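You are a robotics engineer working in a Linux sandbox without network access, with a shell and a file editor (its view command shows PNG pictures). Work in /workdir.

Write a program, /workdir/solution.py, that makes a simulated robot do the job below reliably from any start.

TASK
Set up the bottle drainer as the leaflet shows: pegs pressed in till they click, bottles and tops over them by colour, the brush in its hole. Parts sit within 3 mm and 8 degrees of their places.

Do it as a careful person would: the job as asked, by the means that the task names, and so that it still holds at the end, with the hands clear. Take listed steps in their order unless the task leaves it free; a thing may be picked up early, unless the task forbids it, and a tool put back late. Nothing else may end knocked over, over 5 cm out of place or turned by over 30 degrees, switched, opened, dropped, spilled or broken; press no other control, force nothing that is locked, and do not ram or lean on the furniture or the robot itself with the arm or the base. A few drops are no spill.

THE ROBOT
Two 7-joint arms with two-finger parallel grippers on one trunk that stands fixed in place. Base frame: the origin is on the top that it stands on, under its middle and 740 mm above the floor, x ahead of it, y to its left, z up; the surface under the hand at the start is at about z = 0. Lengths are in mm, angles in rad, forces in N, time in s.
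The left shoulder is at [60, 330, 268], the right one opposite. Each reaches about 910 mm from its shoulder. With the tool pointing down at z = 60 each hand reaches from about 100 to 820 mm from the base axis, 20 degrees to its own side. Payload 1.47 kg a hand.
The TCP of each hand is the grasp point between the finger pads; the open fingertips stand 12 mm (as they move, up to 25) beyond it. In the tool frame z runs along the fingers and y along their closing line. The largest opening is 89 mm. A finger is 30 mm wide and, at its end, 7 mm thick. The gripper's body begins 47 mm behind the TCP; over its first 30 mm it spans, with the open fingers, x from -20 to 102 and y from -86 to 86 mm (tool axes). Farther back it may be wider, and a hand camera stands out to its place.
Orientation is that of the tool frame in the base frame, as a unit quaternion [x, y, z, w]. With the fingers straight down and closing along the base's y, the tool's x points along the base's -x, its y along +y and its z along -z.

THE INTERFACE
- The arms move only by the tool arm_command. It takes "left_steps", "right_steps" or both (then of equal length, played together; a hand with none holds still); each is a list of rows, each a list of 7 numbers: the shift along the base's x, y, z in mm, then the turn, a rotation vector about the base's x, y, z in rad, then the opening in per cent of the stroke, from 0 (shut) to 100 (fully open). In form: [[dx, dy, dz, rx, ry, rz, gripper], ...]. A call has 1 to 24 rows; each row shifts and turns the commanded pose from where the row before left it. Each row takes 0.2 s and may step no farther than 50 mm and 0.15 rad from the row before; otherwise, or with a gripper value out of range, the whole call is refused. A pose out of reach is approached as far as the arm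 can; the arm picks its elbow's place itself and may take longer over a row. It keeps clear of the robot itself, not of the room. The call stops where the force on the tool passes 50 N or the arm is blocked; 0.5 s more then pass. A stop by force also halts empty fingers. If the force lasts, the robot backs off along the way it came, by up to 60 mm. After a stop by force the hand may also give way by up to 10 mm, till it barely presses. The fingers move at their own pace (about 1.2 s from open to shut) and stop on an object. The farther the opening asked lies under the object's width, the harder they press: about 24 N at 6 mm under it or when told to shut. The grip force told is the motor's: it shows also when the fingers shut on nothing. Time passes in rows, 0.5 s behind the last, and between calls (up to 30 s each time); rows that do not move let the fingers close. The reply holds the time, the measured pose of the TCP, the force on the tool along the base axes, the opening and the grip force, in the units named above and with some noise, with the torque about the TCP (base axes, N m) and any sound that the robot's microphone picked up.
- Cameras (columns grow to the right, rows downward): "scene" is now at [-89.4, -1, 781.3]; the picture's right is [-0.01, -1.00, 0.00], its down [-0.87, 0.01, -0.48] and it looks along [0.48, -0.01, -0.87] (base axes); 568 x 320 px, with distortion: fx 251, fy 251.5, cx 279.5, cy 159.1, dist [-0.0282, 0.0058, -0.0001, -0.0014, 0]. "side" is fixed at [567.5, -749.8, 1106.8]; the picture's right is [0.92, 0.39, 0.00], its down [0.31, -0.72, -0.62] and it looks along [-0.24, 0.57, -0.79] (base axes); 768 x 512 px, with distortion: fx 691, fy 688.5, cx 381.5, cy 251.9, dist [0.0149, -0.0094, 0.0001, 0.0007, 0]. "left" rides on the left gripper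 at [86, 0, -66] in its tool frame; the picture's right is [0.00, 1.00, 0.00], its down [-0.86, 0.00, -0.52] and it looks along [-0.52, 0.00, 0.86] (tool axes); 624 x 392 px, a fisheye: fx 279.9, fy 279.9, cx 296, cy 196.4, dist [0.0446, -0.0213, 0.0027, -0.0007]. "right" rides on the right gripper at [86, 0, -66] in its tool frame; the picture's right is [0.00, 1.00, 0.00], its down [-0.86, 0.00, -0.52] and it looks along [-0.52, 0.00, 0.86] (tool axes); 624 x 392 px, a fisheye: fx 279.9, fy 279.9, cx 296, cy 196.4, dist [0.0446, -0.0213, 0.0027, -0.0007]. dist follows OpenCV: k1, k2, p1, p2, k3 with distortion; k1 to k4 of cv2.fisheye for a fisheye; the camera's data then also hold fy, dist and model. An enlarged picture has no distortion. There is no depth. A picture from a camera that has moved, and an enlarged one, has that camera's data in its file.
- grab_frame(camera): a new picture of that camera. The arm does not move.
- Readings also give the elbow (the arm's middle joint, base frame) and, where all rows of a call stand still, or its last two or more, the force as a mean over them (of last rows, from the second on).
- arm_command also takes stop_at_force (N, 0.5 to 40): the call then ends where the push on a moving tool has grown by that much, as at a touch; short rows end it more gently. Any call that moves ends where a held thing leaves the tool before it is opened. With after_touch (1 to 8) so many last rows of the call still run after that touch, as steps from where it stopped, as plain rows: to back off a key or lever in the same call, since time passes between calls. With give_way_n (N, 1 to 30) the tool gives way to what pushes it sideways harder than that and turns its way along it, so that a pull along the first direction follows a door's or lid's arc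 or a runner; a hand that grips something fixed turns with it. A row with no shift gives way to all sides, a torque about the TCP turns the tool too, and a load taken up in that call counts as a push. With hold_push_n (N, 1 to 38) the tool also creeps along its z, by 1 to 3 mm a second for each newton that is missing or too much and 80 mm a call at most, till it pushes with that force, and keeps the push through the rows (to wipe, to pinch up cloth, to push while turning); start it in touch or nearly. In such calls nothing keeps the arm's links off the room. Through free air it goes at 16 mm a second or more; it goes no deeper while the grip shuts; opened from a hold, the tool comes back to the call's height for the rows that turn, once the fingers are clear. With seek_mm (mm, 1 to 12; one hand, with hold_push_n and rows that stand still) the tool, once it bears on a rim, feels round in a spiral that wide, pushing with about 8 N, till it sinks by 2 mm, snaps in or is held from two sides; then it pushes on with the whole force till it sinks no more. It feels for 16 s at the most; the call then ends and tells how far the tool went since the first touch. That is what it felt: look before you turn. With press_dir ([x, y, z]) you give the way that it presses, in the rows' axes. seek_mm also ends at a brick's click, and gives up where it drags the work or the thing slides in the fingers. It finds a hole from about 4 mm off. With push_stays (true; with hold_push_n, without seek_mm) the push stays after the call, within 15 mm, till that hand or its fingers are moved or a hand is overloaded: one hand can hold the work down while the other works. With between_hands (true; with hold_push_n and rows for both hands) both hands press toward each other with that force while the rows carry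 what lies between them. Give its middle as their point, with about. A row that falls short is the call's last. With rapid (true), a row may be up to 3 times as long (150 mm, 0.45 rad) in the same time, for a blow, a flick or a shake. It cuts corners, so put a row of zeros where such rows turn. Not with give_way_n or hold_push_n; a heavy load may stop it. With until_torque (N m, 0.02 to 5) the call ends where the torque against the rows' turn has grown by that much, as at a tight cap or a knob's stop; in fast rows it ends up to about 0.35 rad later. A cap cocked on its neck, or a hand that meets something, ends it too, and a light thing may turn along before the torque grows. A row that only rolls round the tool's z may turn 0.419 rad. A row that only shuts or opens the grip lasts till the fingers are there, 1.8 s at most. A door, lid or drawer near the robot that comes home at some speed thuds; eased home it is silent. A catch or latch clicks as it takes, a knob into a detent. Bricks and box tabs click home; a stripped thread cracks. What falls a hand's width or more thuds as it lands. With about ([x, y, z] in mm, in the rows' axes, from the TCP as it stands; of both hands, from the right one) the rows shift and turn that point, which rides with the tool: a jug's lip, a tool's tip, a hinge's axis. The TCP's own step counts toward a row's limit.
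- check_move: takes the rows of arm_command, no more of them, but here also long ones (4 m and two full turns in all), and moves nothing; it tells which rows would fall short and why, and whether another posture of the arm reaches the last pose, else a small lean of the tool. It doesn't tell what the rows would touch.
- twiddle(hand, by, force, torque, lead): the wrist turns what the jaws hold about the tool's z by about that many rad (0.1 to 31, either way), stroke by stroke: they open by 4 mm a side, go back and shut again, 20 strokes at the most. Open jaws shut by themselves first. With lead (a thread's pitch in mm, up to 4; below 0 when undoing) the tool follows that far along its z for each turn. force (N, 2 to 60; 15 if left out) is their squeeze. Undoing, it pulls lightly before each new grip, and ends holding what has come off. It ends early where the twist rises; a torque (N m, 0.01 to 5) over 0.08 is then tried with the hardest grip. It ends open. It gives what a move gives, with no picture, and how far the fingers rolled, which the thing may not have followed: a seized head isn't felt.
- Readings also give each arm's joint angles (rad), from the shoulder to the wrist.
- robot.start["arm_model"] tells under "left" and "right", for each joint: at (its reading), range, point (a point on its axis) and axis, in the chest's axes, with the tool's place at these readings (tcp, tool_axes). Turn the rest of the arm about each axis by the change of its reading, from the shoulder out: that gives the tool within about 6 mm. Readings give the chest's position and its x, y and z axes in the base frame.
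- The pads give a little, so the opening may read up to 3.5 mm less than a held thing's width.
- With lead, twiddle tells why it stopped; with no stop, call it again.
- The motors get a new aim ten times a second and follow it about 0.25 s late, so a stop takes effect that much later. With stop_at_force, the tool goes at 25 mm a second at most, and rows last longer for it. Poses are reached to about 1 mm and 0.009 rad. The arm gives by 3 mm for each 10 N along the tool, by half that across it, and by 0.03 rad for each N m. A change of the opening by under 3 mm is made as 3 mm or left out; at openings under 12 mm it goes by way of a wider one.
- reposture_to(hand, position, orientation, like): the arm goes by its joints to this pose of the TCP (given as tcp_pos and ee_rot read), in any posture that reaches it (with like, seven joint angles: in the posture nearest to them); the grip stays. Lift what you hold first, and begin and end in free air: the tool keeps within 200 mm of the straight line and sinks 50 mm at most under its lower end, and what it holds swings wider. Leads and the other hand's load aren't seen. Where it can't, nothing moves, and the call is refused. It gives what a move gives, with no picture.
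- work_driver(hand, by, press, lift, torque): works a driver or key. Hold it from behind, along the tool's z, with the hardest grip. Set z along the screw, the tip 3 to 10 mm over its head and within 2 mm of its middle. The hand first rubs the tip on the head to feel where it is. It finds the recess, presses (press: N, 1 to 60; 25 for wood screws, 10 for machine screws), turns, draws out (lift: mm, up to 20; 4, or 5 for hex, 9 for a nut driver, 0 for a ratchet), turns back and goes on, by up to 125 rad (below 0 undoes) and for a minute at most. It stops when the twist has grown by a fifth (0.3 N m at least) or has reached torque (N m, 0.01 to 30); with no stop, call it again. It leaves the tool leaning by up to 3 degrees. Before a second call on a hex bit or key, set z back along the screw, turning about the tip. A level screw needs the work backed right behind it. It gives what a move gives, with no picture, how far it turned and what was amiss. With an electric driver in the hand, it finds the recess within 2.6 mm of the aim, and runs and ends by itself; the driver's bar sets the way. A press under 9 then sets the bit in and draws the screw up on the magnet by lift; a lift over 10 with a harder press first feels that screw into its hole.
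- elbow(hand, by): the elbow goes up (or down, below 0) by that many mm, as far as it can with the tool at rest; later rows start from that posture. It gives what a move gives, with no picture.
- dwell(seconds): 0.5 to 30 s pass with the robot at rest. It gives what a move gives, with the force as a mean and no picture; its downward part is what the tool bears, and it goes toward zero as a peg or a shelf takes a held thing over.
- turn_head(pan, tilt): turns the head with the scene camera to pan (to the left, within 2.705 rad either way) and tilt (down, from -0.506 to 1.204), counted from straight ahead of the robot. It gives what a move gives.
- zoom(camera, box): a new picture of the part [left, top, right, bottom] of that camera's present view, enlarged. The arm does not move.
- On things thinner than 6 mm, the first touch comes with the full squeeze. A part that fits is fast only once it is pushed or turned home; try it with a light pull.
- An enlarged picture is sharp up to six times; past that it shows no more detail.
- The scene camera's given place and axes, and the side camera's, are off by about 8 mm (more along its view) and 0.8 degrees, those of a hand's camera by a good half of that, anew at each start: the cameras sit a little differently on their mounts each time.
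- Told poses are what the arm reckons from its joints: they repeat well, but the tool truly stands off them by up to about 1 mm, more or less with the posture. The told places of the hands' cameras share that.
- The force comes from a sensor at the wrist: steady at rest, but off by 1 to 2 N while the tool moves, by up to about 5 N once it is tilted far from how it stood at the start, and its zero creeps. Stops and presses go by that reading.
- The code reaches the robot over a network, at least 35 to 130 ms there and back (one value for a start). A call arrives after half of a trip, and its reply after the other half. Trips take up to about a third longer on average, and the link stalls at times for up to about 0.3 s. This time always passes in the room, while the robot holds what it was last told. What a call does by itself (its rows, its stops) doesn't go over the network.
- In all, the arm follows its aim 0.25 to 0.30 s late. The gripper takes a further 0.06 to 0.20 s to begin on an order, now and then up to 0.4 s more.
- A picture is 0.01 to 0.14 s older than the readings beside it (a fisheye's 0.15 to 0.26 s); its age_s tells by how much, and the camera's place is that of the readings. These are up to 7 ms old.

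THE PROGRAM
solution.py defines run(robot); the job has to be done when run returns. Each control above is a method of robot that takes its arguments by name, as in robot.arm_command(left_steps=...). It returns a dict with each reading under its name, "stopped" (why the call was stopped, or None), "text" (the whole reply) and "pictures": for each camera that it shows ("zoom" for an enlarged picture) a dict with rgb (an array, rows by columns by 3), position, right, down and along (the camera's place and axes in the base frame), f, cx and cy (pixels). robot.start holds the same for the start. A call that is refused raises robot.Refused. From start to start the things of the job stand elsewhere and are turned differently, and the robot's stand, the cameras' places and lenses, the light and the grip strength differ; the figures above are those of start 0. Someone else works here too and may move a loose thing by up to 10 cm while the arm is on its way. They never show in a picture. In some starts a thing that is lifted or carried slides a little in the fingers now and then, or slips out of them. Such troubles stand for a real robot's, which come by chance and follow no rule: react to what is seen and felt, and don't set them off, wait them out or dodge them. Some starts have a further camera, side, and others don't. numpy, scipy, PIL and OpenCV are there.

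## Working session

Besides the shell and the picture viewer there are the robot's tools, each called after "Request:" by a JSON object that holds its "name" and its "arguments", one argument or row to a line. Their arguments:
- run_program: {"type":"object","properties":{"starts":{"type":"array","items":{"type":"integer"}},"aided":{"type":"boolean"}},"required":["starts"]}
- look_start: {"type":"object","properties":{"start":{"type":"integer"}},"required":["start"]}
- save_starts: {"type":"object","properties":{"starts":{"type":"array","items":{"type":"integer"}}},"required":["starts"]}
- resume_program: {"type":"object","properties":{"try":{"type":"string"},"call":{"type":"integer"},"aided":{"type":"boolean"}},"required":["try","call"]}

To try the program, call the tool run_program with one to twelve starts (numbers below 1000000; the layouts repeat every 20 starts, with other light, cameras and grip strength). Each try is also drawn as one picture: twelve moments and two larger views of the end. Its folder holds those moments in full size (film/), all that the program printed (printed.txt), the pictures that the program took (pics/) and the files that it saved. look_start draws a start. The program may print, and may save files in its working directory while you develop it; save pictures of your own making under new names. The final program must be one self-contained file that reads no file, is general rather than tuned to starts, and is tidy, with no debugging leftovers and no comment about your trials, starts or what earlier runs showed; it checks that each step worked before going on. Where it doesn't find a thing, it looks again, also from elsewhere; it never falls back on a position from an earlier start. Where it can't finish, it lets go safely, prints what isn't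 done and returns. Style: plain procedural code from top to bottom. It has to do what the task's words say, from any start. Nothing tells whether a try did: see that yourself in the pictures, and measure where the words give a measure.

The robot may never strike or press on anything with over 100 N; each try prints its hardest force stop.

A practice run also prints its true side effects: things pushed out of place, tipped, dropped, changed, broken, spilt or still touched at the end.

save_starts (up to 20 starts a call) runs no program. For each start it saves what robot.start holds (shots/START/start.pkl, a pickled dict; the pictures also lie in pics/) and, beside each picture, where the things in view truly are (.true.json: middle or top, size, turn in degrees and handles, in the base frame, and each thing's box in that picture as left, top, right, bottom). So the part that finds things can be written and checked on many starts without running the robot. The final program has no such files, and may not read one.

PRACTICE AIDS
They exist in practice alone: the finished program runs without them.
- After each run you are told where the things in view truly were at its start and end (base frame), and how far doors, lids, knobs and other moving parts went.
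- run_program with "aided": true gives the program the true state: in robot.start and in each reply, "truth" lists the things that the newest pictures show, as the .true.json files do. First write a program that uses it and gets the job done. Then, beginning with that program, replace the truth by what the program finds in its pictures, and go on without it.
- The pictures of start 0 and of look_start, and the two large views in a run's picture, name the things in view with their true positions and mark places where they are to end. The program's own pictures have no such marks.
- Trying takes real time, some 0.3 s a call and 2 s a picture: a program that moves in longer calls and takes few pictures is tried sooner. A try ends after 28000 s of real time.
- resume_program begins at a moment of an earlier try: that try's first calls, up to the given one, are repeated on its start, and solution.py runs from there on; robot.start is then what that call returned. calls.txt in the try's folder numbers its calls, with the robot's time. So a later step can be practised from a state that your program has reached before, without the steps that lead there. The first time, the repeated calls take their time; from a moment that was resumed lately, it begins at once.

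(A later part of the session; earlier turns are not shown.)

```bash
cd /workdir && cat src/a_head.py src/f_plan.py
```

```text
"""Set up the bottle drainer: long pegs, short pegs, bottles, tops and the brush, in that order.

Lengths are in mm, angles in rad, forces in N.  Every thing is a dict with its kind, foot and axis.
A part is a solid of revolution: its foot is the middle of the end that belongs downward and its axis
runs from there to the other end.  A plate (base, tray, leaflet) has a level axis, its own x.
"""
import functools
import itertools

import cv2
import numpy as np
from scipy.optimize import least_squares
from scipy.spatial.transform import Rotation

UP = np.array([0.0, 0.0, 1.0])
HANDS = ("left", "right")
SIDE = {"left": 1, "right": -1}
STROKE = 89.0

# Plates in their own axes: the corners of the upper face, and holes as (x, y, z, radius).
# The base's x runs to the brush's end and its y from the FRONT row to the back row.
BASE_TOP, TRAY_FLOOR = 27.0, 4.0
CORNERS = {"base": [(-150, -75, 27), (150, -75, 27), (150, 75, 27), (-150, 75, 27)],
           "tray": [(-100, -140, 12), (100, -140, 12), (100, 140, 12), (-100, 140, 12)],
           "leaflet": [(-210, 0, 0), (210, 0, 0), (210, 137, 270), (-210, 137, 270)]}
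HOLES = {"base": [(x, y, 27, 5.2) for y in (36, -40) for x in (-110, -30, 50)] + [(120, 0, 27, 7.4)],
         "tray": [(x, y, 17, 5.5) for y in (10, -80) for x in (-55, 0, 55)] + [(0, 95, 26, 7.4)],
         "leaflet": []}
CORNERS = {kind: np.array(corners, float) for kind, corners in CORNERS.items()}
HOLES = {kind: np.array(holes, float).reshape(-1, 4) for kind, holes in HOLES.items()}

# The parts' profiles as (height over the foot, radius).
TENON = [(0, 0), (0, 3.8), (1.3, 5), (13.7, 5), (13.7, 6.9)]
PROFILES = {
    "long peg": TENON + [(92, 6.9), (94.7, 6.6), (97, 5), (98.5, 2.7), (99, 0)],
    "short peg": TENON + [(33, 6.9), (35.7, 6.6), (38, 5), (39.5, 2.7), (40, 0)],
    "bottle": [(0, 0), (0, 17.7), (13.6, 17.5), (26.4, 25.4), (100.7, 25.2), (104.4, 24), (106, 20.7), (106, 0)],
    "top": [(0, 0), (0, 21.7), (17, 21.9), (17, 15.5), (21, 15.8), (25, 15), (30.4, 12.5), (34.2, 8.1), (38, 5.7),
            (42, 5.2), (46.3, 5.7), (50, 4.2), (51.2, 0)],
    "brush": [(0, 0), (0, 6.8), (83, 6.8), (96, 4), (97, 15), (150, 15), (150, 0)]}
PROFILES = {kind: np.array(profile, float) for kind, profile in PROFILES.items()}
RING, BRISTLES = 17.5, 95.0                                 # where a top's ring ends and the brush's head begins
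SUNK = {"long peg": 14, "short peg": 14, "brush": 21}       # how much of a standing part its hole hides

# Colours as the logarithms of red over green and green over blue, counted from those of the base's wood.
HUES = [("green", -0.42, 0.0), ("green", -0.26, -0.03), ("pink", 0.12, -0.3), ("pink", 0.0, -0.36),
        ("pink", 0.05, -0.22), ("blue", -0.3, -0.46), ("blue", -0.45, -0.6), ("yellow", 0.05, 0.58),
        ("peg", 0.06, 0.08), ("peg", 0.12, 0.18), ("teat", -0.02, 0.18), ("", -0.21, -0.38), ("", -0.14, -0.24),
        ("", -0.07, -0.13), ("", 0.0, -0.02), ("", -0.85, -0.35), ("", 0.42, 0.2)]

# The leaflet's steps as (kind, colour, hole of the base, height of the part's foot over the table).
ROW_COLOURS = ("pink", "green", "blue")
SLOTS = ([("long peg", "peg", hole, 13.0) for hole in range(3)]
         + [("short peg", "peg", hole, 13.0) for hole in range(3, 6)]
         + [("bottle", colour, hole, BASE_TOP) for hole, colour in enumerate(ROW_COLOURS)]
         + [("top", colour, hole, BASE_TOP) for hole, colour in enumerate(ROW_COLOURS, 3)]
         + [("brush", "yellow", 6, 7.0)])
SEATS = {kind: level for kind, _, _, level in SLOTS}
SORTS = sorted(dict.fromkeys(slot[:2] for slot in SLOTS), key=lambda sort: -PROFILES[sort[0]][-1, 0])   # tall first

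# A hand camera's place and its right, down and along axes (columns), in the tool's frame.
MOUNT_PLACE = np.array([86.4, 0.0, -66.2])
MOUNT_AXES = np.array([[0, -0.856, -0.517], [1, 0, 0], [0, -0.517, 0.856]])
MOUNT_DOUBT = np.array([5, 5, 5, 0.008, 0.008, 0.008])      # how far it usually is shifted and turned from there

JOB = {}    # the robot, its newest readings and what has been found out about the scene
ARMS = {hand: {} for hand in HANDS}


class Trouble(Exception):
    """A step did not go as planned."""


# ---------------------------------------------------------------- geometry

def norm(v):
    return np.linalg.norm(v, axis=-1)


def unit(v):
    return v / np.maximum(norm(v), 1e-9)[..., None]


def turn(vector):
    return cv2.Rodrigues(np.asarray(vector, float))[0]


def turn_between(start, end):
    return Rotation.from_matrix(end @ start.T).as_rotvec()


def turn_onto(start, end):
    """The smallest turn that brings one unit vector onto another."""
    normal = np.cross(start, end)
    return turn(unit(normal) * np.arctan2(norm(normal), start @ end))


def heading(angle):
    return np.array([np.cos(angle), np.sin(angle), 0.0])


def azimuth(vector):
    return np.arctan2(vector[1], vector[0])


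def tool_axes(yaw, tilt=0.0):
    """The tool pointing down with its camera on the side of yaw, and the fingers tipped that way by tilt."""
    return turn([0, 0, yaw]) @ turn([0, -tilt, 0]) @ np.diag([1.0, -1.0, -1.0])


def box_corners(middle, half):
    return np.asarray(middle, float) + np.array(list(itertools.product((-1, 1), repeat=3))) * half


def level_grid(middle, half, step, z):
    offsets = np.arange(-half, half + step / 2, step)
    x, y = np.meshgrid(middle[0] + offsets, middle[1] + offsets)
    return np.stack([x, y, np.full_like(x, z)], -1)


# ---------------------------------------------------------------- shapes

def plate_axes(plate):
    return np.column_stack([plate["axis"], np.cross(UP, plate["axis"]), UP])


def on_plate(plate, local):
    return plate["foot"] + np.asarray(local, float)[..., :3] @ plate_axes(plate).T


def over_plate(plate, points):
    local = (points - plate["foot"]) @ plate_axes(plate)
    return np.all(abs(local[..., :2]) < CORNERS[plate["kind"]][2, :2], axis=-1)


def floor_height(points):
    """The height of what a thing at these places rests on."""
    height = np.zeros(np.shape(points)[:-1])
    for kind, level in (("tray", TRAY_FLOOR), ("base", BASE_TOP)):
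        if kind in JOB:
            height = np.where(over_plate(JOB[kind], points), level, height)
    return height


def length(kind):
    return PROFILES[kind][-1, 0] if kind in PROFILES else 0.0


def radius_at(kind, height):
    return np.interp(height, *PROFILES[kind].T, left=-1, right=-1)


def middle_of(thing):
    return thing["foot"] + thing["axis"] * length(thing["kind"]) / 2


def stands(part):
    return part["axis"][2] > 0.8


def beads(part, step=6.0):
    """Points along a part's axis, and its radius at each."""
    heights = np.linspace(1.5, length(part["kind"]) - 1.5, int(length(part["kind"]) / step) + 2)
    return part["foot"] + heights[:, None] * part["axis"], radius_at(part["kind"], heights)


def lowest(part):
    centres, radii = beads(part, 2)
    return min(centres[:, 2] - radii * norm(part["axis"][:2])) - 1.5 * abs(part["axis"][2])


def bounds(part, margin):
    """Corners of boxes that hold a part."""
    centres, radii = beads(part, 30)
    return np.vstack([box_corners(centre, radius + margin) for centre, radius in zip(centres, radii)])


def carried(thing, shift, axes):
    """A thing that is given in a frame, told in the axes in which that frame is given."""
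    return dict(thing, foot=shift + axes @ thing["foot"], axis=axes @ thing["axis"])


def seen_from(thing, shift, axes):
    return carried(thing, -axes.T @ shift, axes.T)


def seated(slot):
    """The part of a slot as it is to sit on the base."""
    kind, colour, hole, level = SLOTS[slot]
    return dict(kind=kind, colour=colour, foot=on_plate(JOB["base"], [*HOLES["base"][hole, :2], level]), axis=UP)


def loose_parts(sort):
    return [part for part in JOB["loose"] if (part["kind"], part["colour"]) == sort]


def forget(part):
    JOB["loose"] = [known for known in JOB["loose"] if known is not part]


def parts_about():
    """All parts that are known to be on the table, a tray or the base."""
    return JOB["loose"] + [seated(slot) for slot in JOB["filled"]]


def fingertip(width):
    """How far the fingertips stand beyond the TCP."""
    return 25.2 - 13 * ((width - 18) / 71) ** 2


def gripper_boxes(width):
    """Boxes (low and high corner, in the tool's frame): six for the fingers, then the rest of the hand."""
    tip, inner = fingertip(width), width / 2
    half = np.array([[(-15, inner, tip - 15), (15, inner + 7, tip)],
                     [(-9, inner + 7, tip - 15), (9, inner + 13, tip - 9)],
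                     [(-15, inner, tip - 40), (15, inner + 13, tip - 15)],
                     [(-12, inner, -47), (12, inner + 30, tip - 36)],
                     [(-12, inner, -85), (12, 56 + 0.38 * width, tip - 55)]])
    body = [[(-24, -52, -80), (24, 52, -47)], [(-39, -52, -160), (39, 52, -80)], [(-59, -17, -125), (-33, 17, -78)],
            [(73, -17, -102), (112, 17, -61)], [(37, -17, -132), (92, 17, -85)], [(-44, -44, -330), (44, 44, -160)]]
    return np.concatenate([np.sort(np.stack([half, half * [1, -1, 1]], 1).reshape(-1, 2, 3), axis=1), body])


def gripper_gap(points, width):
    """How far points, given in the tool's frame, lie from the gripper."""
    low, high = gripper_boxes(width).transpose(1, 0, 2)
    return norm(np.maximum(np.maximum(low - points[..., None, :], points[..., None, :] - high), 0)).min(-1)


# ---------------------------------------------------------------- room to move in

MAP_ORIGIN, MAP_SIZE = np.array([-400, -1100]), (2200, 1400)
HOVER = 125.0                                                       # how low a hand or its load stays between jobs
MARGINS = {1.0: 3.0, 2.5: 1.5, 5.0: 0.7, 10.0: 0.25, 20.0: 0.0}     # room beside the hand, and what it costs


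def corner():
    """The table stands in a corner of the room: how far ahead and to the right the hands may go."""
    return JOB["leaflet"]["foot"] + [190, -770, 0] if "leaflet" in JOB else np.array([650.0, -650, 0])


def off_walls(points, tcp, axes):
    """The place nearest to tcp at which the tool's points are clear of the walls."""
    beyond = points @ axes.T + tcp - corner()
    return tcp - [max(beyond[:, 0].max(), 0), min(beyond[:, 1].min(), 0), 0]


def height_map(margin, without=None, fixtures=True):
    """The height of what stands at each millimetre of the table, every thing widened by margin."""
    shapes = []
    if fixtures:
        shapes += [(400, [shoulder(hand)], 66) for hand in HANDS] + [(800, [np.zeros(3)], 45)]
        shapes += [(800, [corner(), corner() + wall], 30) for wall in ([-1200, 0, 0], [0, 2200, 0])]
    for part in parts_about():
        if part is not without:
            shapes += [(centre[2] + radius * norm(part["axis"][:2]) + 3 * abs(part["axis"][2]) + margin / 2,
                        [centre], radius)
                       for centre, radius in zip(*beads(part, 4))]
    if "base" in JOB:
        shapes.append((BASE_TOP, on_plate(JOB["base"], CORNERS["base"]), 0))
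    if "tray" in JOB:
        rim = on_plate(JOB["tray"], CORNERS["tray"] * [0.98, 0.986, 1])
        shapes += [(TRAY_FLOOR, rim, 0)] + [(12, side, 2) for side in zip(rim, np.roll(rim, 1, 0))]
        shapes += [(hole[2], [on_plate(JOB["tray"], hole)], hole[3] + 6) for hole in HOLES["tray"]]
    if "leaflet" in JOB:
        corners = on_plate(JOB["leaflet"], CORNERS["leaflet"])
        for share in np.linspace(0, 1, 20):
            line = corners[:2] + share * (corners[:1:-1] - corners[:2])
            shapes.append((line[0, 2] + 10, [*line, *(corners[2:] + [60, 0, 0])], 12))
    heights = np.zeros(MAP_SIZE, np.float32)
    for height, corners, radius in sorted(shapes, key=lambda shape: shape[0]):
        around = np.array([heading(angle) for angle in np.arange(24) * np.pi / 12]) * (radius + margin - 0.4)
        outline = ((np.array(corners)[:, None] + around)[..., :2] - MAP_ORIGIN).reshape(-1, 2)
        cv2.fillConvexPoly(heights, cv2.convexHull(np.round(8 * outline).astype(np.int32)), float(height), shift=3)
    return heights


def height_maps(without=None):
    return {margin: height_map(margin, without) for margin in MARGINS}


@functools.lru_cache
def gripper_points(width):
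    """Points all over the gripper, in the tool's frame; those on the fingers lie closest together."""
    points = []
    for index, (low, high) in enumerate(gripper_boxes(width)):
        counts = np.ceil((high - low) / (2.5 if index < 6 else 11)).astype(int) + 1
        grid = np.stack(np.meshgrid(*map(np.linspace, low, high, counts)), -1).reshape(-1, 3)
        points.append(grid[np.any((grid == low) | (grid == high), axis=1)])
    return np.vstack(points)


def load_points(hand):
    """Points on a gripper and on what it holds, in the tool's frame."""
    held = ARMS[hand]["held"]
    return np.vstack([gripper_points(round(opening(hand)))] + ([bounds(held, 0)] if held else []))


def map_at(image, places):
    cells = np.clip(np.round(places[..., :2] - MAP_ORIGIN).astype(int), 0, np.array(MAP_SIZE[::-1]) - 1)
    return image[cells[..., 1], cells[..., 0]]


def depth_in(heights, points, tcp, axes):
    """How far the tool has to rise from a pose for its points to be clear of a height map."""
    places = points @ axes.T + tcp
    return (map_at(heights, places) - places[:, 2]).max()


def cramp(maps, points, tcp, axes):
    """The cost of a pose for want of room."""
    cost = np.inf
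    for margin, heights in maps.items():
        if depth_in(heights, points, tcp, axes) > 0.4:
            break
        cost = MARGINS[margin]
    return cost


def hover_over(points, tcp, axes, level):
    """The place straight above tcp at which the lowest of the tool's points is at level."""
    return np.array([*tcp[:2], max(level - (points @ axes[2]).min(), tcp[2])])


# ---------------------------------------------------------------- getting about

PARKED = np.array([-0.14, -1.02, -0.47, 2.23, -0.41, 1.86, -2.42])      # with the elbow behind the shoulder
SHARES = np.linspace(0, 1, 13)


def any_posture(hand, tcp, axes, lift=0.0):
    """Joint angles, at lift above a pose, from which the arm gets down to it; or None."""
    if norm(tcp - 270 * axes[:, 2] - shoulder(hand)) > 720:
        return None
    for swing in (0, 0.7, -0.7, 1.4, -1.4):
        q = posture(hand, tcp, axes, swing)
        q = None if q is None else inverse(hand, tcp + lift * UP, axes, q)
        if q is not None and np.all(forward(hand, q)[2][3, 1:] > [corner()[1] + 50, 300]):
            return q
    return None


def swing_to(hand, q):
    """The poses that the tool passes as the joints go evenly to q."""
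    return [forward(hand, joints(hand) + share * (q - joints(hand)))[:2] for share in SHARES]


def way_to(hand, tcp, axes, q):
    """Poses from the present one to a goal: straight if it is near, else as the joints would swing."""
    start, start_axes = tool_pose(hand)
    near = norm((tcp - start)[:2]) < 220 and abs(q - joints(hand))[[4, 6]].max() < 1.5
    swung = [(start, start_axes)] * len(SHARES) if near else swing_to(hand, q)
< truncated lines 353-392 >
...bow - (drop / 2 + 50) * UP, wrist - (drop + 50) * UP, 30)
    return line[0, 2] > 220 and np.all(map_at(height_map(60, fixtures=False), line) < line[:, 2])


def raise_elbow(hand, below):
    """Raise the elbow if the arm would otherwise come too low as the tool goes down to a place."""
    tcp, axes = tool_pose(hand)
    if not forearm_clear(hand, tcp[2] - below[2]):
        ARMS[hand]["still"] = False
        take_reply(hand, order("elbow", hand=hand, by=250))
        if not (forearm_clear(hand, tcp[2] - below[2]) and in_reach(hand, [(below, axes)])):
            raise Trouble(f"the {hand} forearm has no room there")


def park(hand):
    """Fold an arm back to its own side, out of the other's way and of the scene camera's view."""
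    if ARMS[hand]["parked"]:
        return
    x, y, z = tool_pose(hand)[0]
    move(hand, np.array([x, y, max(z, 320)]), step=45)
    if x > 420:
        move(hand, np.array([400, y, max(z, 320)]), step=45)
    for _ in range(4):
        try:
            reposture(hand, np.array([150.0, SIDE[hand] * 540, 380]), tool_axes(-SIDE[hand] * 1.9), PARKED)
            ARMS[hand]["parked"] = True
            return
        except Trouble:
            move(hand, (tool_pose(hand)[0] + [400, SIDE[hand] * 400, 420]) / 2, step=45)
    raise Trouble(f"the {hand} arm does not fold back")


# ---------------------------------------------------------------- choosing grasps

YAWS = np.arange(24) * np.pi / 12
HOLD_LOW = {"long peg": 45, "short peg": 17.5, "bottle": 66, "top": 5, "brush": 108}    # fingertips over the foot
HOLD_LYING = {"long peg": range(50, 92, 8), "short peg": np.arange(22, 37, 1.5), "bottle": range(60, 100, 10),
              "top": range(9, 22, 3), "brush": range(120, 146, 8)}                      # their low corner from it


def end_on(held):
    """Whether a part is held by its two ends."""
    return abs(held["axis"][1]) > 0.5


def finger_corners(width):
    return np.array([[-15, 0, fingertip(width)], [15, 0, fingertip(width)]])


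def pinch(held):
    """The opening at which the pads meet a part that lies between them, and the length along which they do."""
    if end_on(held):
        return length(held["kind"]), 8.0
    heights = np.arange(0, length(held["kind"]), 0.5)
    line, radii = held["foot"] + heights[:, None] * held["axis"], radius_at(held["kind"], heights)
    radii = radii[(abs(line[:, 0]) < 15) & (abs(line[:, 2] - fingertip(2 * radii) + 20) < 20)]
    return (2 * radii.max(), 0.5 * np.sum(radii > radii.max() - 0.3)) if len(radii) else (0.0, 0.0)


def standing_holds(kind):
    """Ways to have a standing part between the fingers, as (cost, the part in the tool's frame)."""
    width = 2 * PROFILES[kind][:, 1].max()
    for tilt in (0, 0.25, -0.25, 0.5, -0.5, 0.75, 1.0):
        axis, pad = tool_axes(0, tilt)[2], np.array([-9 * np.clip(2 * tilt, -1, 1), 0, fingertip(width) - 6])
        height = HOLD_LOW[kind] + ((pad - finger_corners(width)) @ axis).max()
        yield 1.5 * abs(tilt), dict(kind=kind, foot=pad - height * axis, axis=axis)


def lying_holds(kind, upright):
    """The same for a lying part; with upright, only those with which it can be stood up."""
    axis, level, spot = resting_poses(kind, True)[0]
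    part, width = dict(kind=kind, foot=level * UP - spot * axis, axis=axis), 2 * PROFILES[kind][:, 1].max()
    if upright:
        ways = itertools.product((-0.66, -0.52, -0.4, 0.7, 0.84, 0.98, 1.12), (np.pi,), HOLD_LYING[kind], (0,))
    else:
        ways = itertools.product((1e-6, 0.35, -0.35, 0.7, -0.7), (0, np.pi), length(kind) * np.linspace(-0.6, 1.6, 45),
                                 (0, 3))
    for tilt, yaw, along, shallow in ways:
        axes, place = tool_axes(yaw + np.pi * (tilt < 0), tilt), part["foot"] + along * axis
        place[2] = max(0.8, place[2] - 12) + shallow
        tcp = place - axes @ [-15 * np.sign(tilt), 0, fingertip(width)]
        yield 0.7 * abs(tilt) * (not upright) + 0.2 * shallow, dict(seen_from(part, tcp, axes), up=axes[2])
    if kind == "short peg" and not upright:
        ways = [(0, aside) for aside in range(-12, 13, 3)] + [(0.4, -12), (0.7, -13), (-0.4, 12), (-0.7, 13)]
        for (tilt, aside), yaw in itertools.product(ways, (np.pi / 2, -np.pi / 2)):
            axes = tool_axes(yaw, tilt)
            corners = finger_corners(length(kind)) @ axes.T
            tcp = middle_of(part) - axes @ [aside, 0, fingertip(length(kind)) - 6]
            tcp[2] = 0.8 - corners[:, 2].min()
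            yield 1 + abs(tilt) + 0.06 * abs(aside), dict(seen_from(part, tcp, axes), up=axes[2])


@functools.lru_cache
def grasps(kind, standing, upright):
    """The sound ways to take a part, as (cost, the part in the tool's frame with the opening to use), best first."""
    found = []
    for cost, held in standing_holds(kind) if standing else lying_holds(kind, upright):
        (span, touch), (centres, radii) = pinch(held), beads(held, 1.5)
        if touch >= (7 if upright else 4) and (end_on(held) or min(gripper_gap(centres, span + 1) - radii) > -0.1):
            for gap, price in ((5, 0),) if standing else ((4.5, 0), (2.5, 0.3), (1.5, 1.2)):
                found.append((cost + price + 0.15 * max(11 - touch, 0), dict(held, span=span, open=span + 2 * gap)))
    return sorted(found, key=lambda grasp: grasp[0])


def frame(first, second):
    third = unit(np.cross(first, second))
    return np.column_stack([first, np.cross(third, first), third])


def line_up(held, goal, axes):
    """The tool's pose that puts a held part at a goal, turned as little as may be from axes."""
    axes = turn_onto(axes @ held["axis"], goal["axis"]) @ axes
    return goal["foot"] - axes @ held["foot"], axes


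def placings(held, goal):
    """Poses of the tool at which a held part is at a goal, or as near above it as the fingers allow."""
    if stands(goal):
        own = frame(held["axis"], np.array([0.0, 1.0, 0.0])).T
        options = [frame(goal["axis"], heading(yaw)) @ own for yaw in YAWS]
    else:
        options = [frame(goal["axis"], UP) @ frame(held["axis"], held["up"]).T]
    tip = (finger_corners(held["span"]) @ options[0][2]).min() - (options[0] @ held["foot"])[2] + goal["foot"][2]
    short = floor_height(middle_of(goal)) + 0.6 - tip
    in_hole, elsewhere = (8.5, 5) if held.get("lifted") else (7.5, 2)
    if short > (in_hole if goal["colour"] == "peg" and stands(goal) else elsewhere):
        return []
    return [(goal["foot"] - axes @ held["foot"] + max(short, 0) * UP, axes) for axes in options]


def easiest(hand, poses, maps, points, level, most=np.inf):
    """The roomiest and least twisted of some poses that the arm reaches, as (cost, tcp, axes, hover, joints)."""
    rated = []
    for tcp, axes in poses if most > 0 else []:
        cost = cramp(maps, points, tcp, axes)
        if cost < most:
            twist = np.arccos(np.clip(np.cross(UP, axes[:, 1]) @ heading(bearing(hand, tcp)), -1, 1))
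            wrist = tcp - 270 * axes[:, 2]
            others = norm((np.array([tcp, wrist]) - shoulder(other(hand)))[:, :2]).min()
            strain = (norm((wrist - shoulder(hand))[:2]) / 250 - 1.55) ** 4 + max(230 - others, 0) / 15
            bother = 0.2 * (np.sum(tool_pose(hand)[1] * axes) < 2.98) + 0.15 * ARMS[hand]["parked"]
            rated.append((cost + 0.06 * twist ** 2 + strain + bother, tcp, axes))
    for cost, tcp, axes in sorted(rated, key=lambda option: option[0]):
        if cost < most and not any(hand == arm and norm(tcp - place) + 30 * norm(axes - spin).sum() < radius
                                   for arm, place, spin, radius in JOB["barred"]):
            hover = hover_over(points, tcp, axes, level)
            q = any_posture(hand, tcp, axes, hover[2] - tcp[2])
            if q is not None:
                return cost, tcp, axes, hover, q
    return None


def best_plan(part, goal, maps):
    """The easiest way to bring a part to a goal with one hand, or None."""
    level, best = max(HOVER, beads(part)[0][:, 2].max() + 30), dict(cost=np.inf)
    for (cost, held), hand in itertools.product(grasps(part["kind"], stands(part), stands(goal)), HANDS):
        points = gripper_points(round(held["open"]))
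        pick = easiest(hand, placings(held, part), maps, points, level, best["cost"] - cost)
        place = pick and easiest(hand, placings(held, goal), maps, points, HOVER, best["cost"] - cost - pick[0])
        if place:
            best = dict(cost=cost + pick[0] + place[0], hand=hand, held=held, pick=pick[1:], place=place[1:])
    return best if "hand" in best else None


def touch_plan(poses, maps):
    """The easiest of some poses for shut fingertips, as (hand, tcp, axes, hover, joints), or None."""
    options = [(easiest(hand, poses, maps, gripper_points(0), HOVER + 20, 4), hand) for hand in HANDS]
    options = sorted((pose[0], hand, pose[1:]) for pose, hand in options if pose)
    return (options[0][1], *options[0][2]) if options else None


def pushers(part):
    """Poses of the shut fingertips on all sides of a lying part, and the direction in which each would push."""
    tip = box_corners([0, 0, fingertip(0)], [15, 7, 0])
    shapes = [(0, 0, 4), (0, 0, 9.3), (0, -0.25, 4), (0, -0.25, 9.3), (0, 0.25, 2), (0.7, 0, 2), (-0.7, 0, 2)]
    asides, found = length(part["kind"]) * np.linspace(-0.7, 0.7, 13), []
    for yaw, (tilt, lean, level) in itertools.product(YAWS, shapes):
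        axes, way = turn(lean * heading(yaw)) @ tool_axes(yaw, tilt), heading(yaw + np.pi / 2)
        tcp = middle_of(part) - fingertip(0) * axes[:, 2] - (length(part["kind"]) / 2 + 16) * way
        tcp[2] = floor_height(middle_of(part)) + level - (tip @ axes[2]).min()
        found += [(tcp + aside * heading(yaw), axes, way) for aside in asides]
    return [np.array(column) for column in zip(*found)]


def pushes(part):
    """Pushes that bring a lying part out of a tight spot, as (tcp, axes, shift), those that gain most room first.

    All are played through at once: the part gives way to the fingertips and to what stands about.
    """
    free = height_map(0.4, part) < floor_height(middle_of(part)) + 2
    room = cv2.GaussianBlur(cv2.distanceTransform(free.astype(np.uint8), cv2.DIST_L2, 0), (0, 0), 1)
    outward, heights = np.dstack([*np.gradient(room)[::-1], 0 * room]), height_map(2, part)
    (tcps, axes, ways), (centres, radii), size = pushers(part), beads(part, 5), length(part["kind"])
    low, high = np.array([-15, -7, fingertip(0) - 15]), np.array([15, 7, fingertip(0)])
    tips = gripper_points(0)[gripper_points(0)[:, 2] > fingertip(0) - 12][::7] @ axes.transpose(0, 2, 1)
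    every, centres = np.arange(len(tcps)), np.tile(centres, (len(tcps), 1, 1))
    gone, stuck, gains, shifts = np.zeros((4, len(tcps)))
    for _ in range(int(size / 3) + 32):
        tcps = tcps + 1.5 * ways
        for finger in (True, False) * 3:
            local = (centres - tcps[:, None]) @ axes
            apart = (local - np.clip(local, low, high)) @ axes.transpose(0, 2, 1)
            depths = radii - (norm(apart) if finger else map_at(room, centres))
            bead, arms = depths.argmax(1), centres - centres.mean(1, keepdims=True)
            normal = unit((apart if finger else map_at(outward, centres))[every, bead] * [1, 1, 0])
            lever = np.cross(arms[every, bead], normal) / (0.3 * size) ** 2
            amount = np.maximum(depths.max(1), 0) / (1 + (0.3 * size * lever[:, 2]) ** 2)
            centres = centres + amount[:, None, None] * (normal[:, None] + np.cross(lever[:, None], arms))
        gone += 1.5 * ((gone > 0) | ((norm(apart) - radii).min(1) < 4.5))
        blocked = (map_at(heights, tips + tcps[:, None]) > tips[..., 2] + tcps[:, 2:]).any(1)
        stuck += (gone > 0) & (blocked | (amount > 0.4))
        gain = np.minimum(map_at(room, centres) - radii, 12) @ radii ** 3 / np.sum(radii ** 3) - 0.08 * gone
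        better = (stuck == 0) & (gone > 9) & (gain > gains)
        gains[better], shifts[better] = gain[better], gone[better]
    starts = tcps - (gone - 1.5)[:, None] * ways
    return [(starts[i], axes[i], shifts[i] * ways[i]) for i in np.argsort(-gains)[:200] if gains[i] > 0]


def push_plan(part):
    """The best push that a hand has room for, as (shift, hand, tcp, axes, hover, joints), or None."""
    maps, without = height_maps(), height_maps(part)
    for tcp, axes, shift in pushes(part):
        poses = [(tcp, spin) for spin in (axes, axes * [-1, -1, 1])
                 if spin[2, 0] > -0.1 and cramp(without, gripper_points(0), tcp + shift, spin) < np.inf]
        plan = touch_plan(poses, maps)
        if plan:
            return shift, *plan
    return None


def laid(part, spot, yaw, slant=0.0):
    """A part as it would rest with its middle over a spot, standing or lying as it does now."""
    axis, level, height = resting_poses(part["kind"], not stands(part), slant)[0]
    axis, half = turn([0, 0, yaw]) @ axis, length(part["kind"]) / 2
    middle = np.array([*spot[:2], floor_height(spot) + level + (half - height) * axis[2]])
    return dict(part, foot=middle - half * axis, axis=axis)


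def stations(part):
    """Clear places, on the peg tray or near a part, at which it could be put down for another grasp."""
    if stands(part) and part["kind"] in SUNK:
        return
    tray, spots = JOB.get("tray"), [middle_of(part) + 60 * heading(angle) for angle in YAWS[::6]] + [middle_of(part)]
    if tray:
        free = list(on_plate(tray, [(55, 60, 0), (-55, 60, 0), (28, -35, 0), (-28, -35, 0), (0, -35, 0)]))
        spots = free + spots if part["kind"] in SUNK else spots + free
    heights = height_map(PROFILES[part["kind"]][:, 1].max() + 6, part)
    for spot, yaw in itertools.product(spots, YAWS[:1] if stands(part) else YAWS[::2]):
        station = laid(part, spot, yaw + azimuth((tray or part)["axis"]))
        if map_at(heights, beads(station)[0]).max() <= min(floor_height(spot), TRAY_FLOOR):
            yield station


def direct_plan(part, slot, maps):
    """The easiest way to bring a part to its seat, or None.

    A lying top is more than a quarter turn from upright: it is first set aslant on its rim, and rights itself.
    """
    if stands(part) or part["kind"] != "top":
        return best_plan(part, seated(slot), maps)
    station = laid(part, middle_of(part), azimuth(part["axis"]), 2.6)
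    plan = best_plan(part, station, maps)
    return plan and dict(plan, station=station)


def relay_plan(part, slot, maps):
    """The easiest way to put a part down at a station from which there is a direct way on, or None."""
    best = None
    for index, station in enumerate(stations(part) if best_plan(part, part, maps) else []):
        if best and best["onward"] < 1.5 + index / 12:
            break
        onward = direct_plan(station, slot, maps)
        plan = onward and (not best or onward["cost"] < best["onward"]) and best_plan(part, station, maps)
        if plan:
            best = dict(plan, onward=onward["cost"], station=station)
    return best
```

```bash
cd /workdir && cat src/h_hands.py src/i_job.py
```

```text
# ---------------------------------------------------------------- taking and setting down

def clear_above(hover, axes, points):
    """The place at or over hover at which the tool's points are well above all things near them."""
    return hover + max(depth_in(height_map(12, fixtures=False), points, hover, axes) + 12, 0) * UP


def come_over(hand, tcp, axes, hover, q):
    """Bring an empty hand, wide open so that its camera sees between the fingers, over a pose."""
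    set_opening(hand, STROKE)
    if not arrive(hand, clear_above(hover, axes, gripper_points(STROKE)), axes, q, tcp):
        raise Trouble(f"the {hand} hand does not get over that place")


def trim(hand, tcp, axes, point):
    """Take out the arm's slack, so that a point of the tool is right where it is at a pose."""
    for _ in range(5):
        now, now_axes = tool_pose(hand)
        error, lean = tcp + axes @ point - now - now_axes @ point, turn_between(now_axes, axes)
        if norm(error[:2]) < 0.35 and abs(error[2]) < 1.5 and norm(lean) < 0.008:
            break
        step_by(hand, 0.9 * error - 0.7 * np.cross(lean, axes @ point), 0.7 * lean)


def descend(hand, tcp, axes, point=np.zeros(3), slack=0.0):
    """Go to over a pose and gently down to it; tell whether nothing was in the way.

    Where nothing is felt the tool may end higher by slack, as it does when a joint is at its limit.
    """
    move(hand, np.array([*tcp[:2], tool_pose(hand)[0][2]]), axes)
    ARMS[hand]["zero"] = force(hand)
    if not move(hand, tcp + 16 * UP, axes, step=20, stop_at_force=4):
        return False
    trim(hand, tcp + 16 * UP, axes, point)
    free = move(hand, np.array([*tool_pose(hand)[0][:2], tcp[2]]), step=2, stop_at_force=4) and norm(load(hand)) < 1.5
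    return tool_pose(hand)[0][2] < tcp[2] + 2.2 + slack * free


def ease(hand):
    """Give way to what pushes the tool till it barely presses."""
    for _ in range(8):
        push = norm(load(hand))
        if push < 1.8:
            break
        step_by(hand, 0.5 * load(hand) * min(1, 8 / push))


def rise(hand):
    tcp, axes = tool_pose(hand)
    points = load_points(hand) if ARMS[hand]["held"] else gripper_points(STROKE)
    top = clear_above(hover_over(points, tcp, axes, HOVER), axes, points)
    if top[2] > tcp[2] + 24:
        move(hand, tcp + 24 * UP, step=8)
    move(hand, top)


def feel_down(hand, tcp, axes, limit):
    """Step down to a little under a pose, giving way to side forces; give the height over it at the end.

    It ends at a click, where the push passes limit(height over the pose), or before the fingers touch down.
    """
    JOB["clicked"] = False
    lowest_tcp = max(floor_height(tcp) + 0.8 - (finger_corners(opening(hand)) @ axes[2]).min(), tcp[2] - 7)
    for _ in range(60):
        (now, now_axes), push = tool_pose(hand), load(hand)
        if JOB["clicked"] or push[2] > limit(now[2] - tcp[2]) or now[2] < lowest_tcp + 0.7:
            break
        if not step_by(hand, [*(0.5 * push[:2] * (norm(push[:2]) > 0.8)), -1.5], 0.7 * turn_between(now_axes, axes)):
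            break
    return tool_pose(hand)[0][2] - tcp[2]


def close_look(part, hand, tcp, axes, hover, q):
    """Come over a part, looking at it from two places; give it as it is seen, or None if it has moved."""
    pics = []
    set_opening(hand, STROKE)
    for aside in sorted((70 * axes[:, 1], -70 * axes[:, 1]), key=lambda way: norm(hover + way - tool_pose(hand)[0])):
        place = clear_above(off_walls(gripper_points(STROKE), hover + aside, axes), axes, gripper_points(STROKE))
        if not pics and inverse(hand, place, axes, q) is not None and arrive(hand, place, axes, q):
            pics.append(photo(hand, bounds(part, 40)))
    come_over(hand, tcp, axes, hover, q)
    pics.append(photo(hand, bounds(part, 40)))
    forget(part)
    pics[:-1] = [pic for pic in pics[:-1] if unhidden(pic, beads(part)[0], part).mean() > 0.6]
    seen = fit_part(pics, part, 0.3)
    if seen["score"] < 0.5:
        JOB["hints"].insert(0, middle_of(part))
        JOB["refuted"].append(middle_of(part))
        JOB["barred"].append((hand, tcp, axes, 12))
        raise Trouble(f"the {part['kind']} is not where it was")
    if "tray" in JOB and over_plate(JOB["tray"], middle_of(seen)) and not stands(seen):
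        JOB["tray"] = settle(pics, JOB["tray"], PLATE_FREEDOM / 4, 4)
    if max(norm(seen["foot"] - part["foot"]), norm(middle_of(seen) - middle_of(part))) > 3:
        JOB["loose"].append(seen)
        return None
    return seen


def grip(hand, part, tcp, axes, planned):
    """Go down to a pose and shut the fingers on a part."""
    set_opening(hand, planned["open"])
    JOB["fumbles"] += 1
    if not descend(hand, tcp, axes, slack=3.5 * stands(part)):
        JOB["barred"].append((hand, tcp, axes, 4 if tool_pose(hand)[0][2] < tcp[2] + 20 else 50))
        raise Trouble(f"the fingers met something on their way to the {part['kind']}")
    ease(hand)
    set_opening(hand, 0)
    if not -4.5 < opening(hand) - planned["span"] < 2.5:
        set_opening(hand, planned["open"])
        raise Trouble(f"the fingers did not shut on the {part['kind']}")
    JOB["fumbles"], held = 0, seen_from(part, *tool_pose(hand))
    axis = unit(held["axis"] * ([0, 1, 0] if end_on(held) else [1, 0, 1]))
    ARMS[hand]["held"] = dict(planned, foot=middle_of(held) * [1, 0, 1] - axis * length(part["kind"]) / 2, axis=axis,
                              colour=part["colour"], width=opening(hand), lifted=True, home=part, pick=(tcp, axes),
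                              planned=planned)


def take(part, plan):
    """Pick a part up as planned; tell whether it was near enough to the plan's place for that."""
    hand, (tcp, axes, *_) = plan["hand"], plan["pick"]
    seen = close_look(part, hand, *plan["pick"])
    if seen:
        spin = turn([0, 0, 0 if stands(part) else azimuth(seen["axis"]) - azimuth(part["axis"])])
        JOB["hints"].insert(0, middle_of(seen))
        grip(hand, seen, middle_of(seen) + spin @ (tcp - middle_of(part)), spin @ axes, plan["held"])
        JOB["hints"].pop(0)
        rise(hand)
    return bool(seen)


def push_out(part):
    """Push a lying part out of a tight spot with the shut fingertips; tell whether there is a way to."""
    shoved = "tray" in JOB and norm(JOB["tray"]["foot"] - JOB.setdefault("tray_was", JOB["tray"]["foot"])) > 25
    plan = None if shoved or stands(part) else push_plan(part)
    if not plan:
        return False
    shift, hand, tcp, axes, *_ = plan
    seen = close_look(part, *plan[1:])
    if seen:
        JOB["hints"].insert(0, middle_of(seen) + shift)
        JOB["barred"].append((hand, tcp, axes, 12))
        JOB["fumbles"] = 0
        set_opening(hand, 0)
        if descend(hand, tcp + (middle_of(seen) - middle_of(part)) * [1, 1, 0], axes):
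            move(hand, tool_pose(hand)[0] + shift, step=2, stop_at_force=3)
        ease(hand)
        rise(hand)
    return True


def follow_held(hand):
    """Look how the held part sits, as it may have slid or swung in the fingers."""
    pic = photo(hand, bounds(carried(ARMS[hand]["held"], *tool_pose(hand)), 12))
    tcp, axes = pic["tool"]
    part = carried(ARMS[hand]["held"], tcp, axes)
    lever = middle_of(part) - (tcp + 12 * axes[:, 2])
    freedom = np.array([[*(0.7 * axes[:, 0]), 0, 0, 0], [*(0.3 * axes[:, 1]), 0, 0, 0], [*(2 * axes[:, 2]), 0, 0, 0],
                        [0, 0, 5, 0, 0, 0], 0.02 * np.r_[np.cross(axes[:, 1], lever), axes[:, 1]]])
    seen = settle([pic], part, freedom)
    if seen["score"] > 0.5:
        ARMS[hand]["held"] = seen_from(seen, tcp, axes)


def carry_over(hand, goal):
    """Bring the held part over a goal, turned so that the hand has room there."""
    held, maps = ARMS[hand]["held"], height_maps()
    for _ in range(5):
        place = easiest(hand, placings(held, goal), maps, gripper_points(round(held["open"])), HOVER)
        if not place:
            break
        _, tcp, axes, hover, q = place
        points = load_points(hand)
        if arrive(hand, clear_above(hover_over(points, hover, axes, HOVER), axes, points), axes, q, tcp):
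            return
    raise Trouble(f"the {held['kind']} cannot be carried there")


def lower(hand, goal, press=False):
    """Lower the held part onto or into a goal and ease the push; give the height that it stays short of it."""
    foot, entry = ARMS[hand]["held"]["foot"], SUNK.get(goal["kind"], 0) * stands(goal)
    tcp, axes = line_up(ARMS[hand]["held"], goal, tool_pose(hand)[1])
    JOB["clicked"] = False
    if descend(hand, tcp + (entry + 4) * UP, axes, foot) and norm(load(hand)) < 1.5:
        trim(hand, tcp + (tool_pose(hand)[0] - tcp) * UP, axes, foot)
        if entry:
            feel_down(hand, tcp, axes, lambda short: 32 if press and short < 12 else 7)
        else:
            move(hand, tool_pose(hand)[0] - 13 * UP, step=1.2, stop_at_force=2.5)
    short = tool_pose(hand)[0][2] - tcp[2]
    ease(hand)
    return short


def release(hand):
    """Open the fingers a little; give the part where it was left."""
    held, ARMS[hand]["held"] = ARMS[hand]["held"], None
    part = carried({key: held[key] for key in ("kind", "colour", "foot", "axis")}, *tool_pose(hand))
    set_opening(hand, held["open"])
    return part


def withdraw(hand):
    rise(hand)
    set_opening(hand, STROKE)


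def true_up(hand, goal):
    """Release a bottle or top at its goal, look where it stands between the fingers, and shift it if it is off.

    One that has gone along with a finger may hang on it, and is wiped off downward first.
    """
    planned = ARMS[hand]["held"]["planned"]
    release(hand)
    for _ in range(3):
        seen = settle([photo(hand, bounds(goal, 25))], goal, np.diag([4, 4, 0.1, 0.01, 0.01, 0]))
        off = norm((middle_of(seen) - middle_of(goal))[:2])
        if seen["score"] < 0.5 or off < 1:
            break
        if off > 3.5:
            move(hand, tool_pose(hand)[0] - 10 * UP, step=2, stop_at_force=3)
        grip(hand, seen, *line_up(planned, seen, tool_pose(hand)[1]), planned)
        move(hand, tool_pose(hand)[0] + 4 * UP, step=4)
        lower(hand, goal)
        release(hand)


def put_down(hand, goal):
    """Put the held part down at a free place."""
    carry_over(hand, goal)
    follow_held(hand)
    lower(hand, goal)
    part = dict(release(hand), score=1.0)
    if stands(part):
        part.update(foot=np.array([*part["foot"][:2], lowest(part)]), axis=UP)
    JOB["loose"].append(part)
    withdraw(hand)


# ---------------------------------------------------------------- the leaflet's steps

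def name_of(slot):
    kind, colour, hole, _ = SLOTS[slot]
    return f"{kind} in hole {hole + 1}" if colour == "peg" else f"{colour} {kind}"


def check_base(hand):
    """A picture for work at the base; or None, if the base first had to be found from higher up.

    A picture from close by shows only a part of the base, and is not believed if it puts the base far off.
    """
    known, just_seen = JOB["base"], JOB["just_seen"]
    JOB["just_seen"] = False
    pic = photo(hand, on_plate(known, CORNERS["base"]))
    shown = follow_plate(pic, "base", 0.45)
    shift = norm(on_plate(JOB["base"], CORNERS["base"]) - on_plate(known, CORNERS["base"])).max()
    if shown and JOB["base"]["score"] > 0.65 and shift < 8:
        return pic
    JOB["base"] = known
    if just_seen or shown and shift < 3:
        return pic
    for yaw in bearing(hand, known["foot"]) + np.array([0, 1.5, -1.5]):
        if look_from(hand, known["foot"] + 340 * UP + 60 * heading(yaw), yaw) and follow_plate(
                photo(hand, box_corners(known["foot"], [230, 230, 0])), "base", 0.55):
            JOB["just_seen"] = True
            return None
    raise Trouble("the base is not to be seen")


def press_home(slot):
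    """Press with shut fingertips on a peg that stands in its hole; tell whether it is home."""
    foot, maps = seated(slot)["foot"], height_maps()
    dome = foot + (length(SLOTS[slot][0]) - 7) * UP
    for tilts in ((0,), (0.22, -0.22), (0.35, -0.35)):
        ways = [tool_axes(yaw, tilt) for yaw in YAWS for tilt in tilts]
        plan = touch_plan([(dome - (7 + fingertip(0)) * axes[:, 2], axes) for axes in ways], maps)
        if plan:
            break
    else:
        raise Trouble("no hand gets at the peg from above")
    hand, tcp, axes, _, _ = plan
    come_over(*plan)
    if not check_base(hand):
        return False
    tcp = tcp + seated(slot)["foot"] - foot
    set_opening(hand, 0)
    if not descend(hand, tcp + 14 * UP, axes):
        raise Trouble("the fingertips met something over the peg")
    short, push = feel_down(hand, tcp, axes, lambda short: 40), load(hand)[2]
    ease(hand)
    rise(hand)
    if short < -3 and push < 5:
        JOB["started"] = False
        JOB["hints"].insert(0, tcp)
        raise Trouble("the peg does not stand in its hole")
    return JOB["clicked"] or short < 1.2


def in_place(part, slot):
    off = middle_of(part) - middle_of(seated(slot))
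    return norm(off[:2]) < 2.2 and abs(off[2]) < 4 and part["axis"][2] > np.cos(0.1)


def misplaced(slots):
    """Those of some slots whose parts are not seen at their places; a part seen beside its place is loose again."""
    places = [seated(slot)["foot"] for slot in slots] + [JOB["base"]["foot"]]
    pics = two_views(np.mean(places, axis=0), lambda hand: azimuth(JOB["base"]["axis"]) - np.pi / 2,
                     np.vstack([on_plate(JOB["base"], CORNERS["base"])] + [bounds(seated(slot), 5) for slot in slots]))
    if not pics or not follow_plate(pics[0], "base", 0.5):
        JOB["hints"].append(JOB["base"]["foot"])
        return list(slots)
    JOB["base"], wrong = settle(pics, JOB["base"], PLATE_FREEDOM), []
    for slot in slots:
        seen = settle(pics, seated(slot), np.diag([5, 5, 2, 0.03, 0.03, 0]))
        if seen["score"] < 0.5:
            JOB["hints"].append(seated(slot)["foot"])
        elif in_place(seen, slot):
            continue
        else:
            JOB["loose"].append(seen)
        wrong.append(slot)
    return wrong


def install(hand, slot):
    """Bring the held part to its place on the base; tell whether it is done with."""
    kind, press = SLOTS[slot][0], SLOTS[slot][1] == "peg"
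    misses = [np.zeros(3)] * 2 + [1.4 * heading(angle) for angle in np.array([0, 3, 1, 4, 2, 5]) * np.pi / 3]
    for miss in misses:
        carry_over(hand, seated(slot))
        pic = check_base(hand)
        if not pic:
            continue
        follow_held(hand)
        goal = seated(slot)
        hole = hole_centre(pic, goal["foot"]) if kind in SUNK else None
        if hole is not None and norm((hole - goal["foot"])[:2]) < 2:
            goal["foot"][:2] = hole[:2]
        short = lower(hand, dict(goal, foot=goal["foot"] + miss), press)
        if press and (JOB["clicked"] or short < 9.7):
            JOB["started"] = True
            release(hand)
            withdraw(hand)
            return JOB["clicked"]
        if not press and -6 < short < 12:
            JOB["hints"].insert(0, goal["foot"])
            if kind in SUNK:
                release(hand)
            else:
                true_up(hand, goal)
            withdraw(hand)
            JOB["hints"].pop(0)
            return not misplaced([slot])
        if short > SUNK.get(kind, 0) + 3:
            JOB["barred"].append((hand, tool_pose(hand)[0] - short * UP, tool_pose(hand)[1], 30))
        rise(hand)
    raise Trouble(f"the {kind} does not go into its place")


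def candidates(slot):
    """The loose parts that fit a slot, after a search if there is cause for one."""
    sort = SLOTS[slot][:2]
    if JOB["hints"] or not loose_parts(sort):
        search()
    if JOB["refuted"] and not loose_parts(sort):
        JOB.update(hints=JOB["refuted"], refuted=[])
        search()
    return loose_parts(sort)


def advance(slot, parts):
    """Make one attempt at a slot with one of some parts, or a step toward it; tell whether the slot is now filled."""
    for part in parts:
        if in_place(part, slot):
            forget(part)
            JOB["started"] = part["colour"] == "peg"
            return not JOB["started"]
    if JOB["fumbles"] > 1 and any(push_out(part) for part in parts):
        return False
    for planner in (direct_plan, relay_plan):
        plans = [(part, planner(part, slot, height_maps(part))) for part in parts]
        plans = [(plan["cost"] + 5 * (not stands(part)), part, plan) for part, plan in plans if plan]
        if plans:
            _, part, plan = min(plans, key=lambda option: option[0])
            if not take(part, plan):
                return False
            if "station" not in plan:
                return install(plan["hand"], slot)
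            put_down(plan["hand"], plan["station"])
            return False
    if any(push_out(part) for part in parts):
        return False
    for part in parts:
        forget(part)
        JOB.update(barred=[], hints=JOB["hints"] + [middle_of(part)], refuted=JOB["refuted"] + [middle_of(part)])
    raise Trouble(f"there is no way to take the {SLOTS[slot][0]}")


def put_back(hand):
    """Put a held part back where it was taken, else at another clear place, else right under the hand."""
    held = ARMS[hand]["held"]
    JOB["barred"].append((hand, *held["pick"], 6))
    for goal in [held["home"], *itertools.islice(stations(held["home"]), 0, 40, 5)]:
        if ARMS[hand]["held"]:
            attempt(put_down, hand, goal)
    if ARMS[hand]["held"]:
        move(hand, tool_pose(hand)[0] * [1, 1, 0], step=5, stop_at_force=3)
        JOB["hints"].insert(0, middle_of(release(hand)))
        withdraw(hand)


def attempt(action, *arguments):
    """Do something that may fail without harm to what follows."""
    try:
        action(*arguments)
    except Trouble as trouble:
        print("While clearing up:", trouble)


def recover():
    """After trouble: get the hands up and empty."""
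    for hand, arm in ARMS.items():
        if not arm["parked"]:
            attempt(rise if arm["held"] else withdraw, hand)
        if arm["held"]:
            attempt(put_back, hand)


def fill(slot):
    """Do one step of the leaflet; tell whether it worked."""
    JOB.update(barred=[], started=False, fumbles=0)
    for _ in range(20):
        try:
            if not (JOB["started"] or candidates(slot)):
                print(f"{name_of(slot)}: the part is nowhere to be seen")
                break
            if press_home(slot) if JOB["started"] else advance(slot, loose_parts(SLOTS[slot][:2])):
                JOB["filled"].append(slot)
                return True
        except Trouble as trouble:
            print(f"{name_of(slot)}: {trouble}")
            recover()
    return False


def set_up():
    """Do the leaflet's steps in their order, and those again whose parts a last look finds out of place."""
    for _ in range(3):
        if not all(fill(slot) for slot in range(len(SLOTS)) if slot not in JOB["filled"]):
            return
        wrong = misplaced([slot for slot in JOB["filled"] if SLOTS[slot][1] != "peg"])
        JOB["filled"] = [slot for slot in JOB["filled"] if slot not in wrong]
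        if not wrong:
            return


def run(robot):
    wake(robot)
    try:
        survey()
        set_up()
    except Trouble as trouble:
        print("Stopped:", trouble)
    recover()
    for hand in HANDS:
        attempt(park, hand)
    undone = [name_of(slot) for slot in range(len(SLOTS)) if slot not in JOB["filled"]]
    print("Not done: " + ", ".join(undone) if undone else "The drainer is set up.")
```

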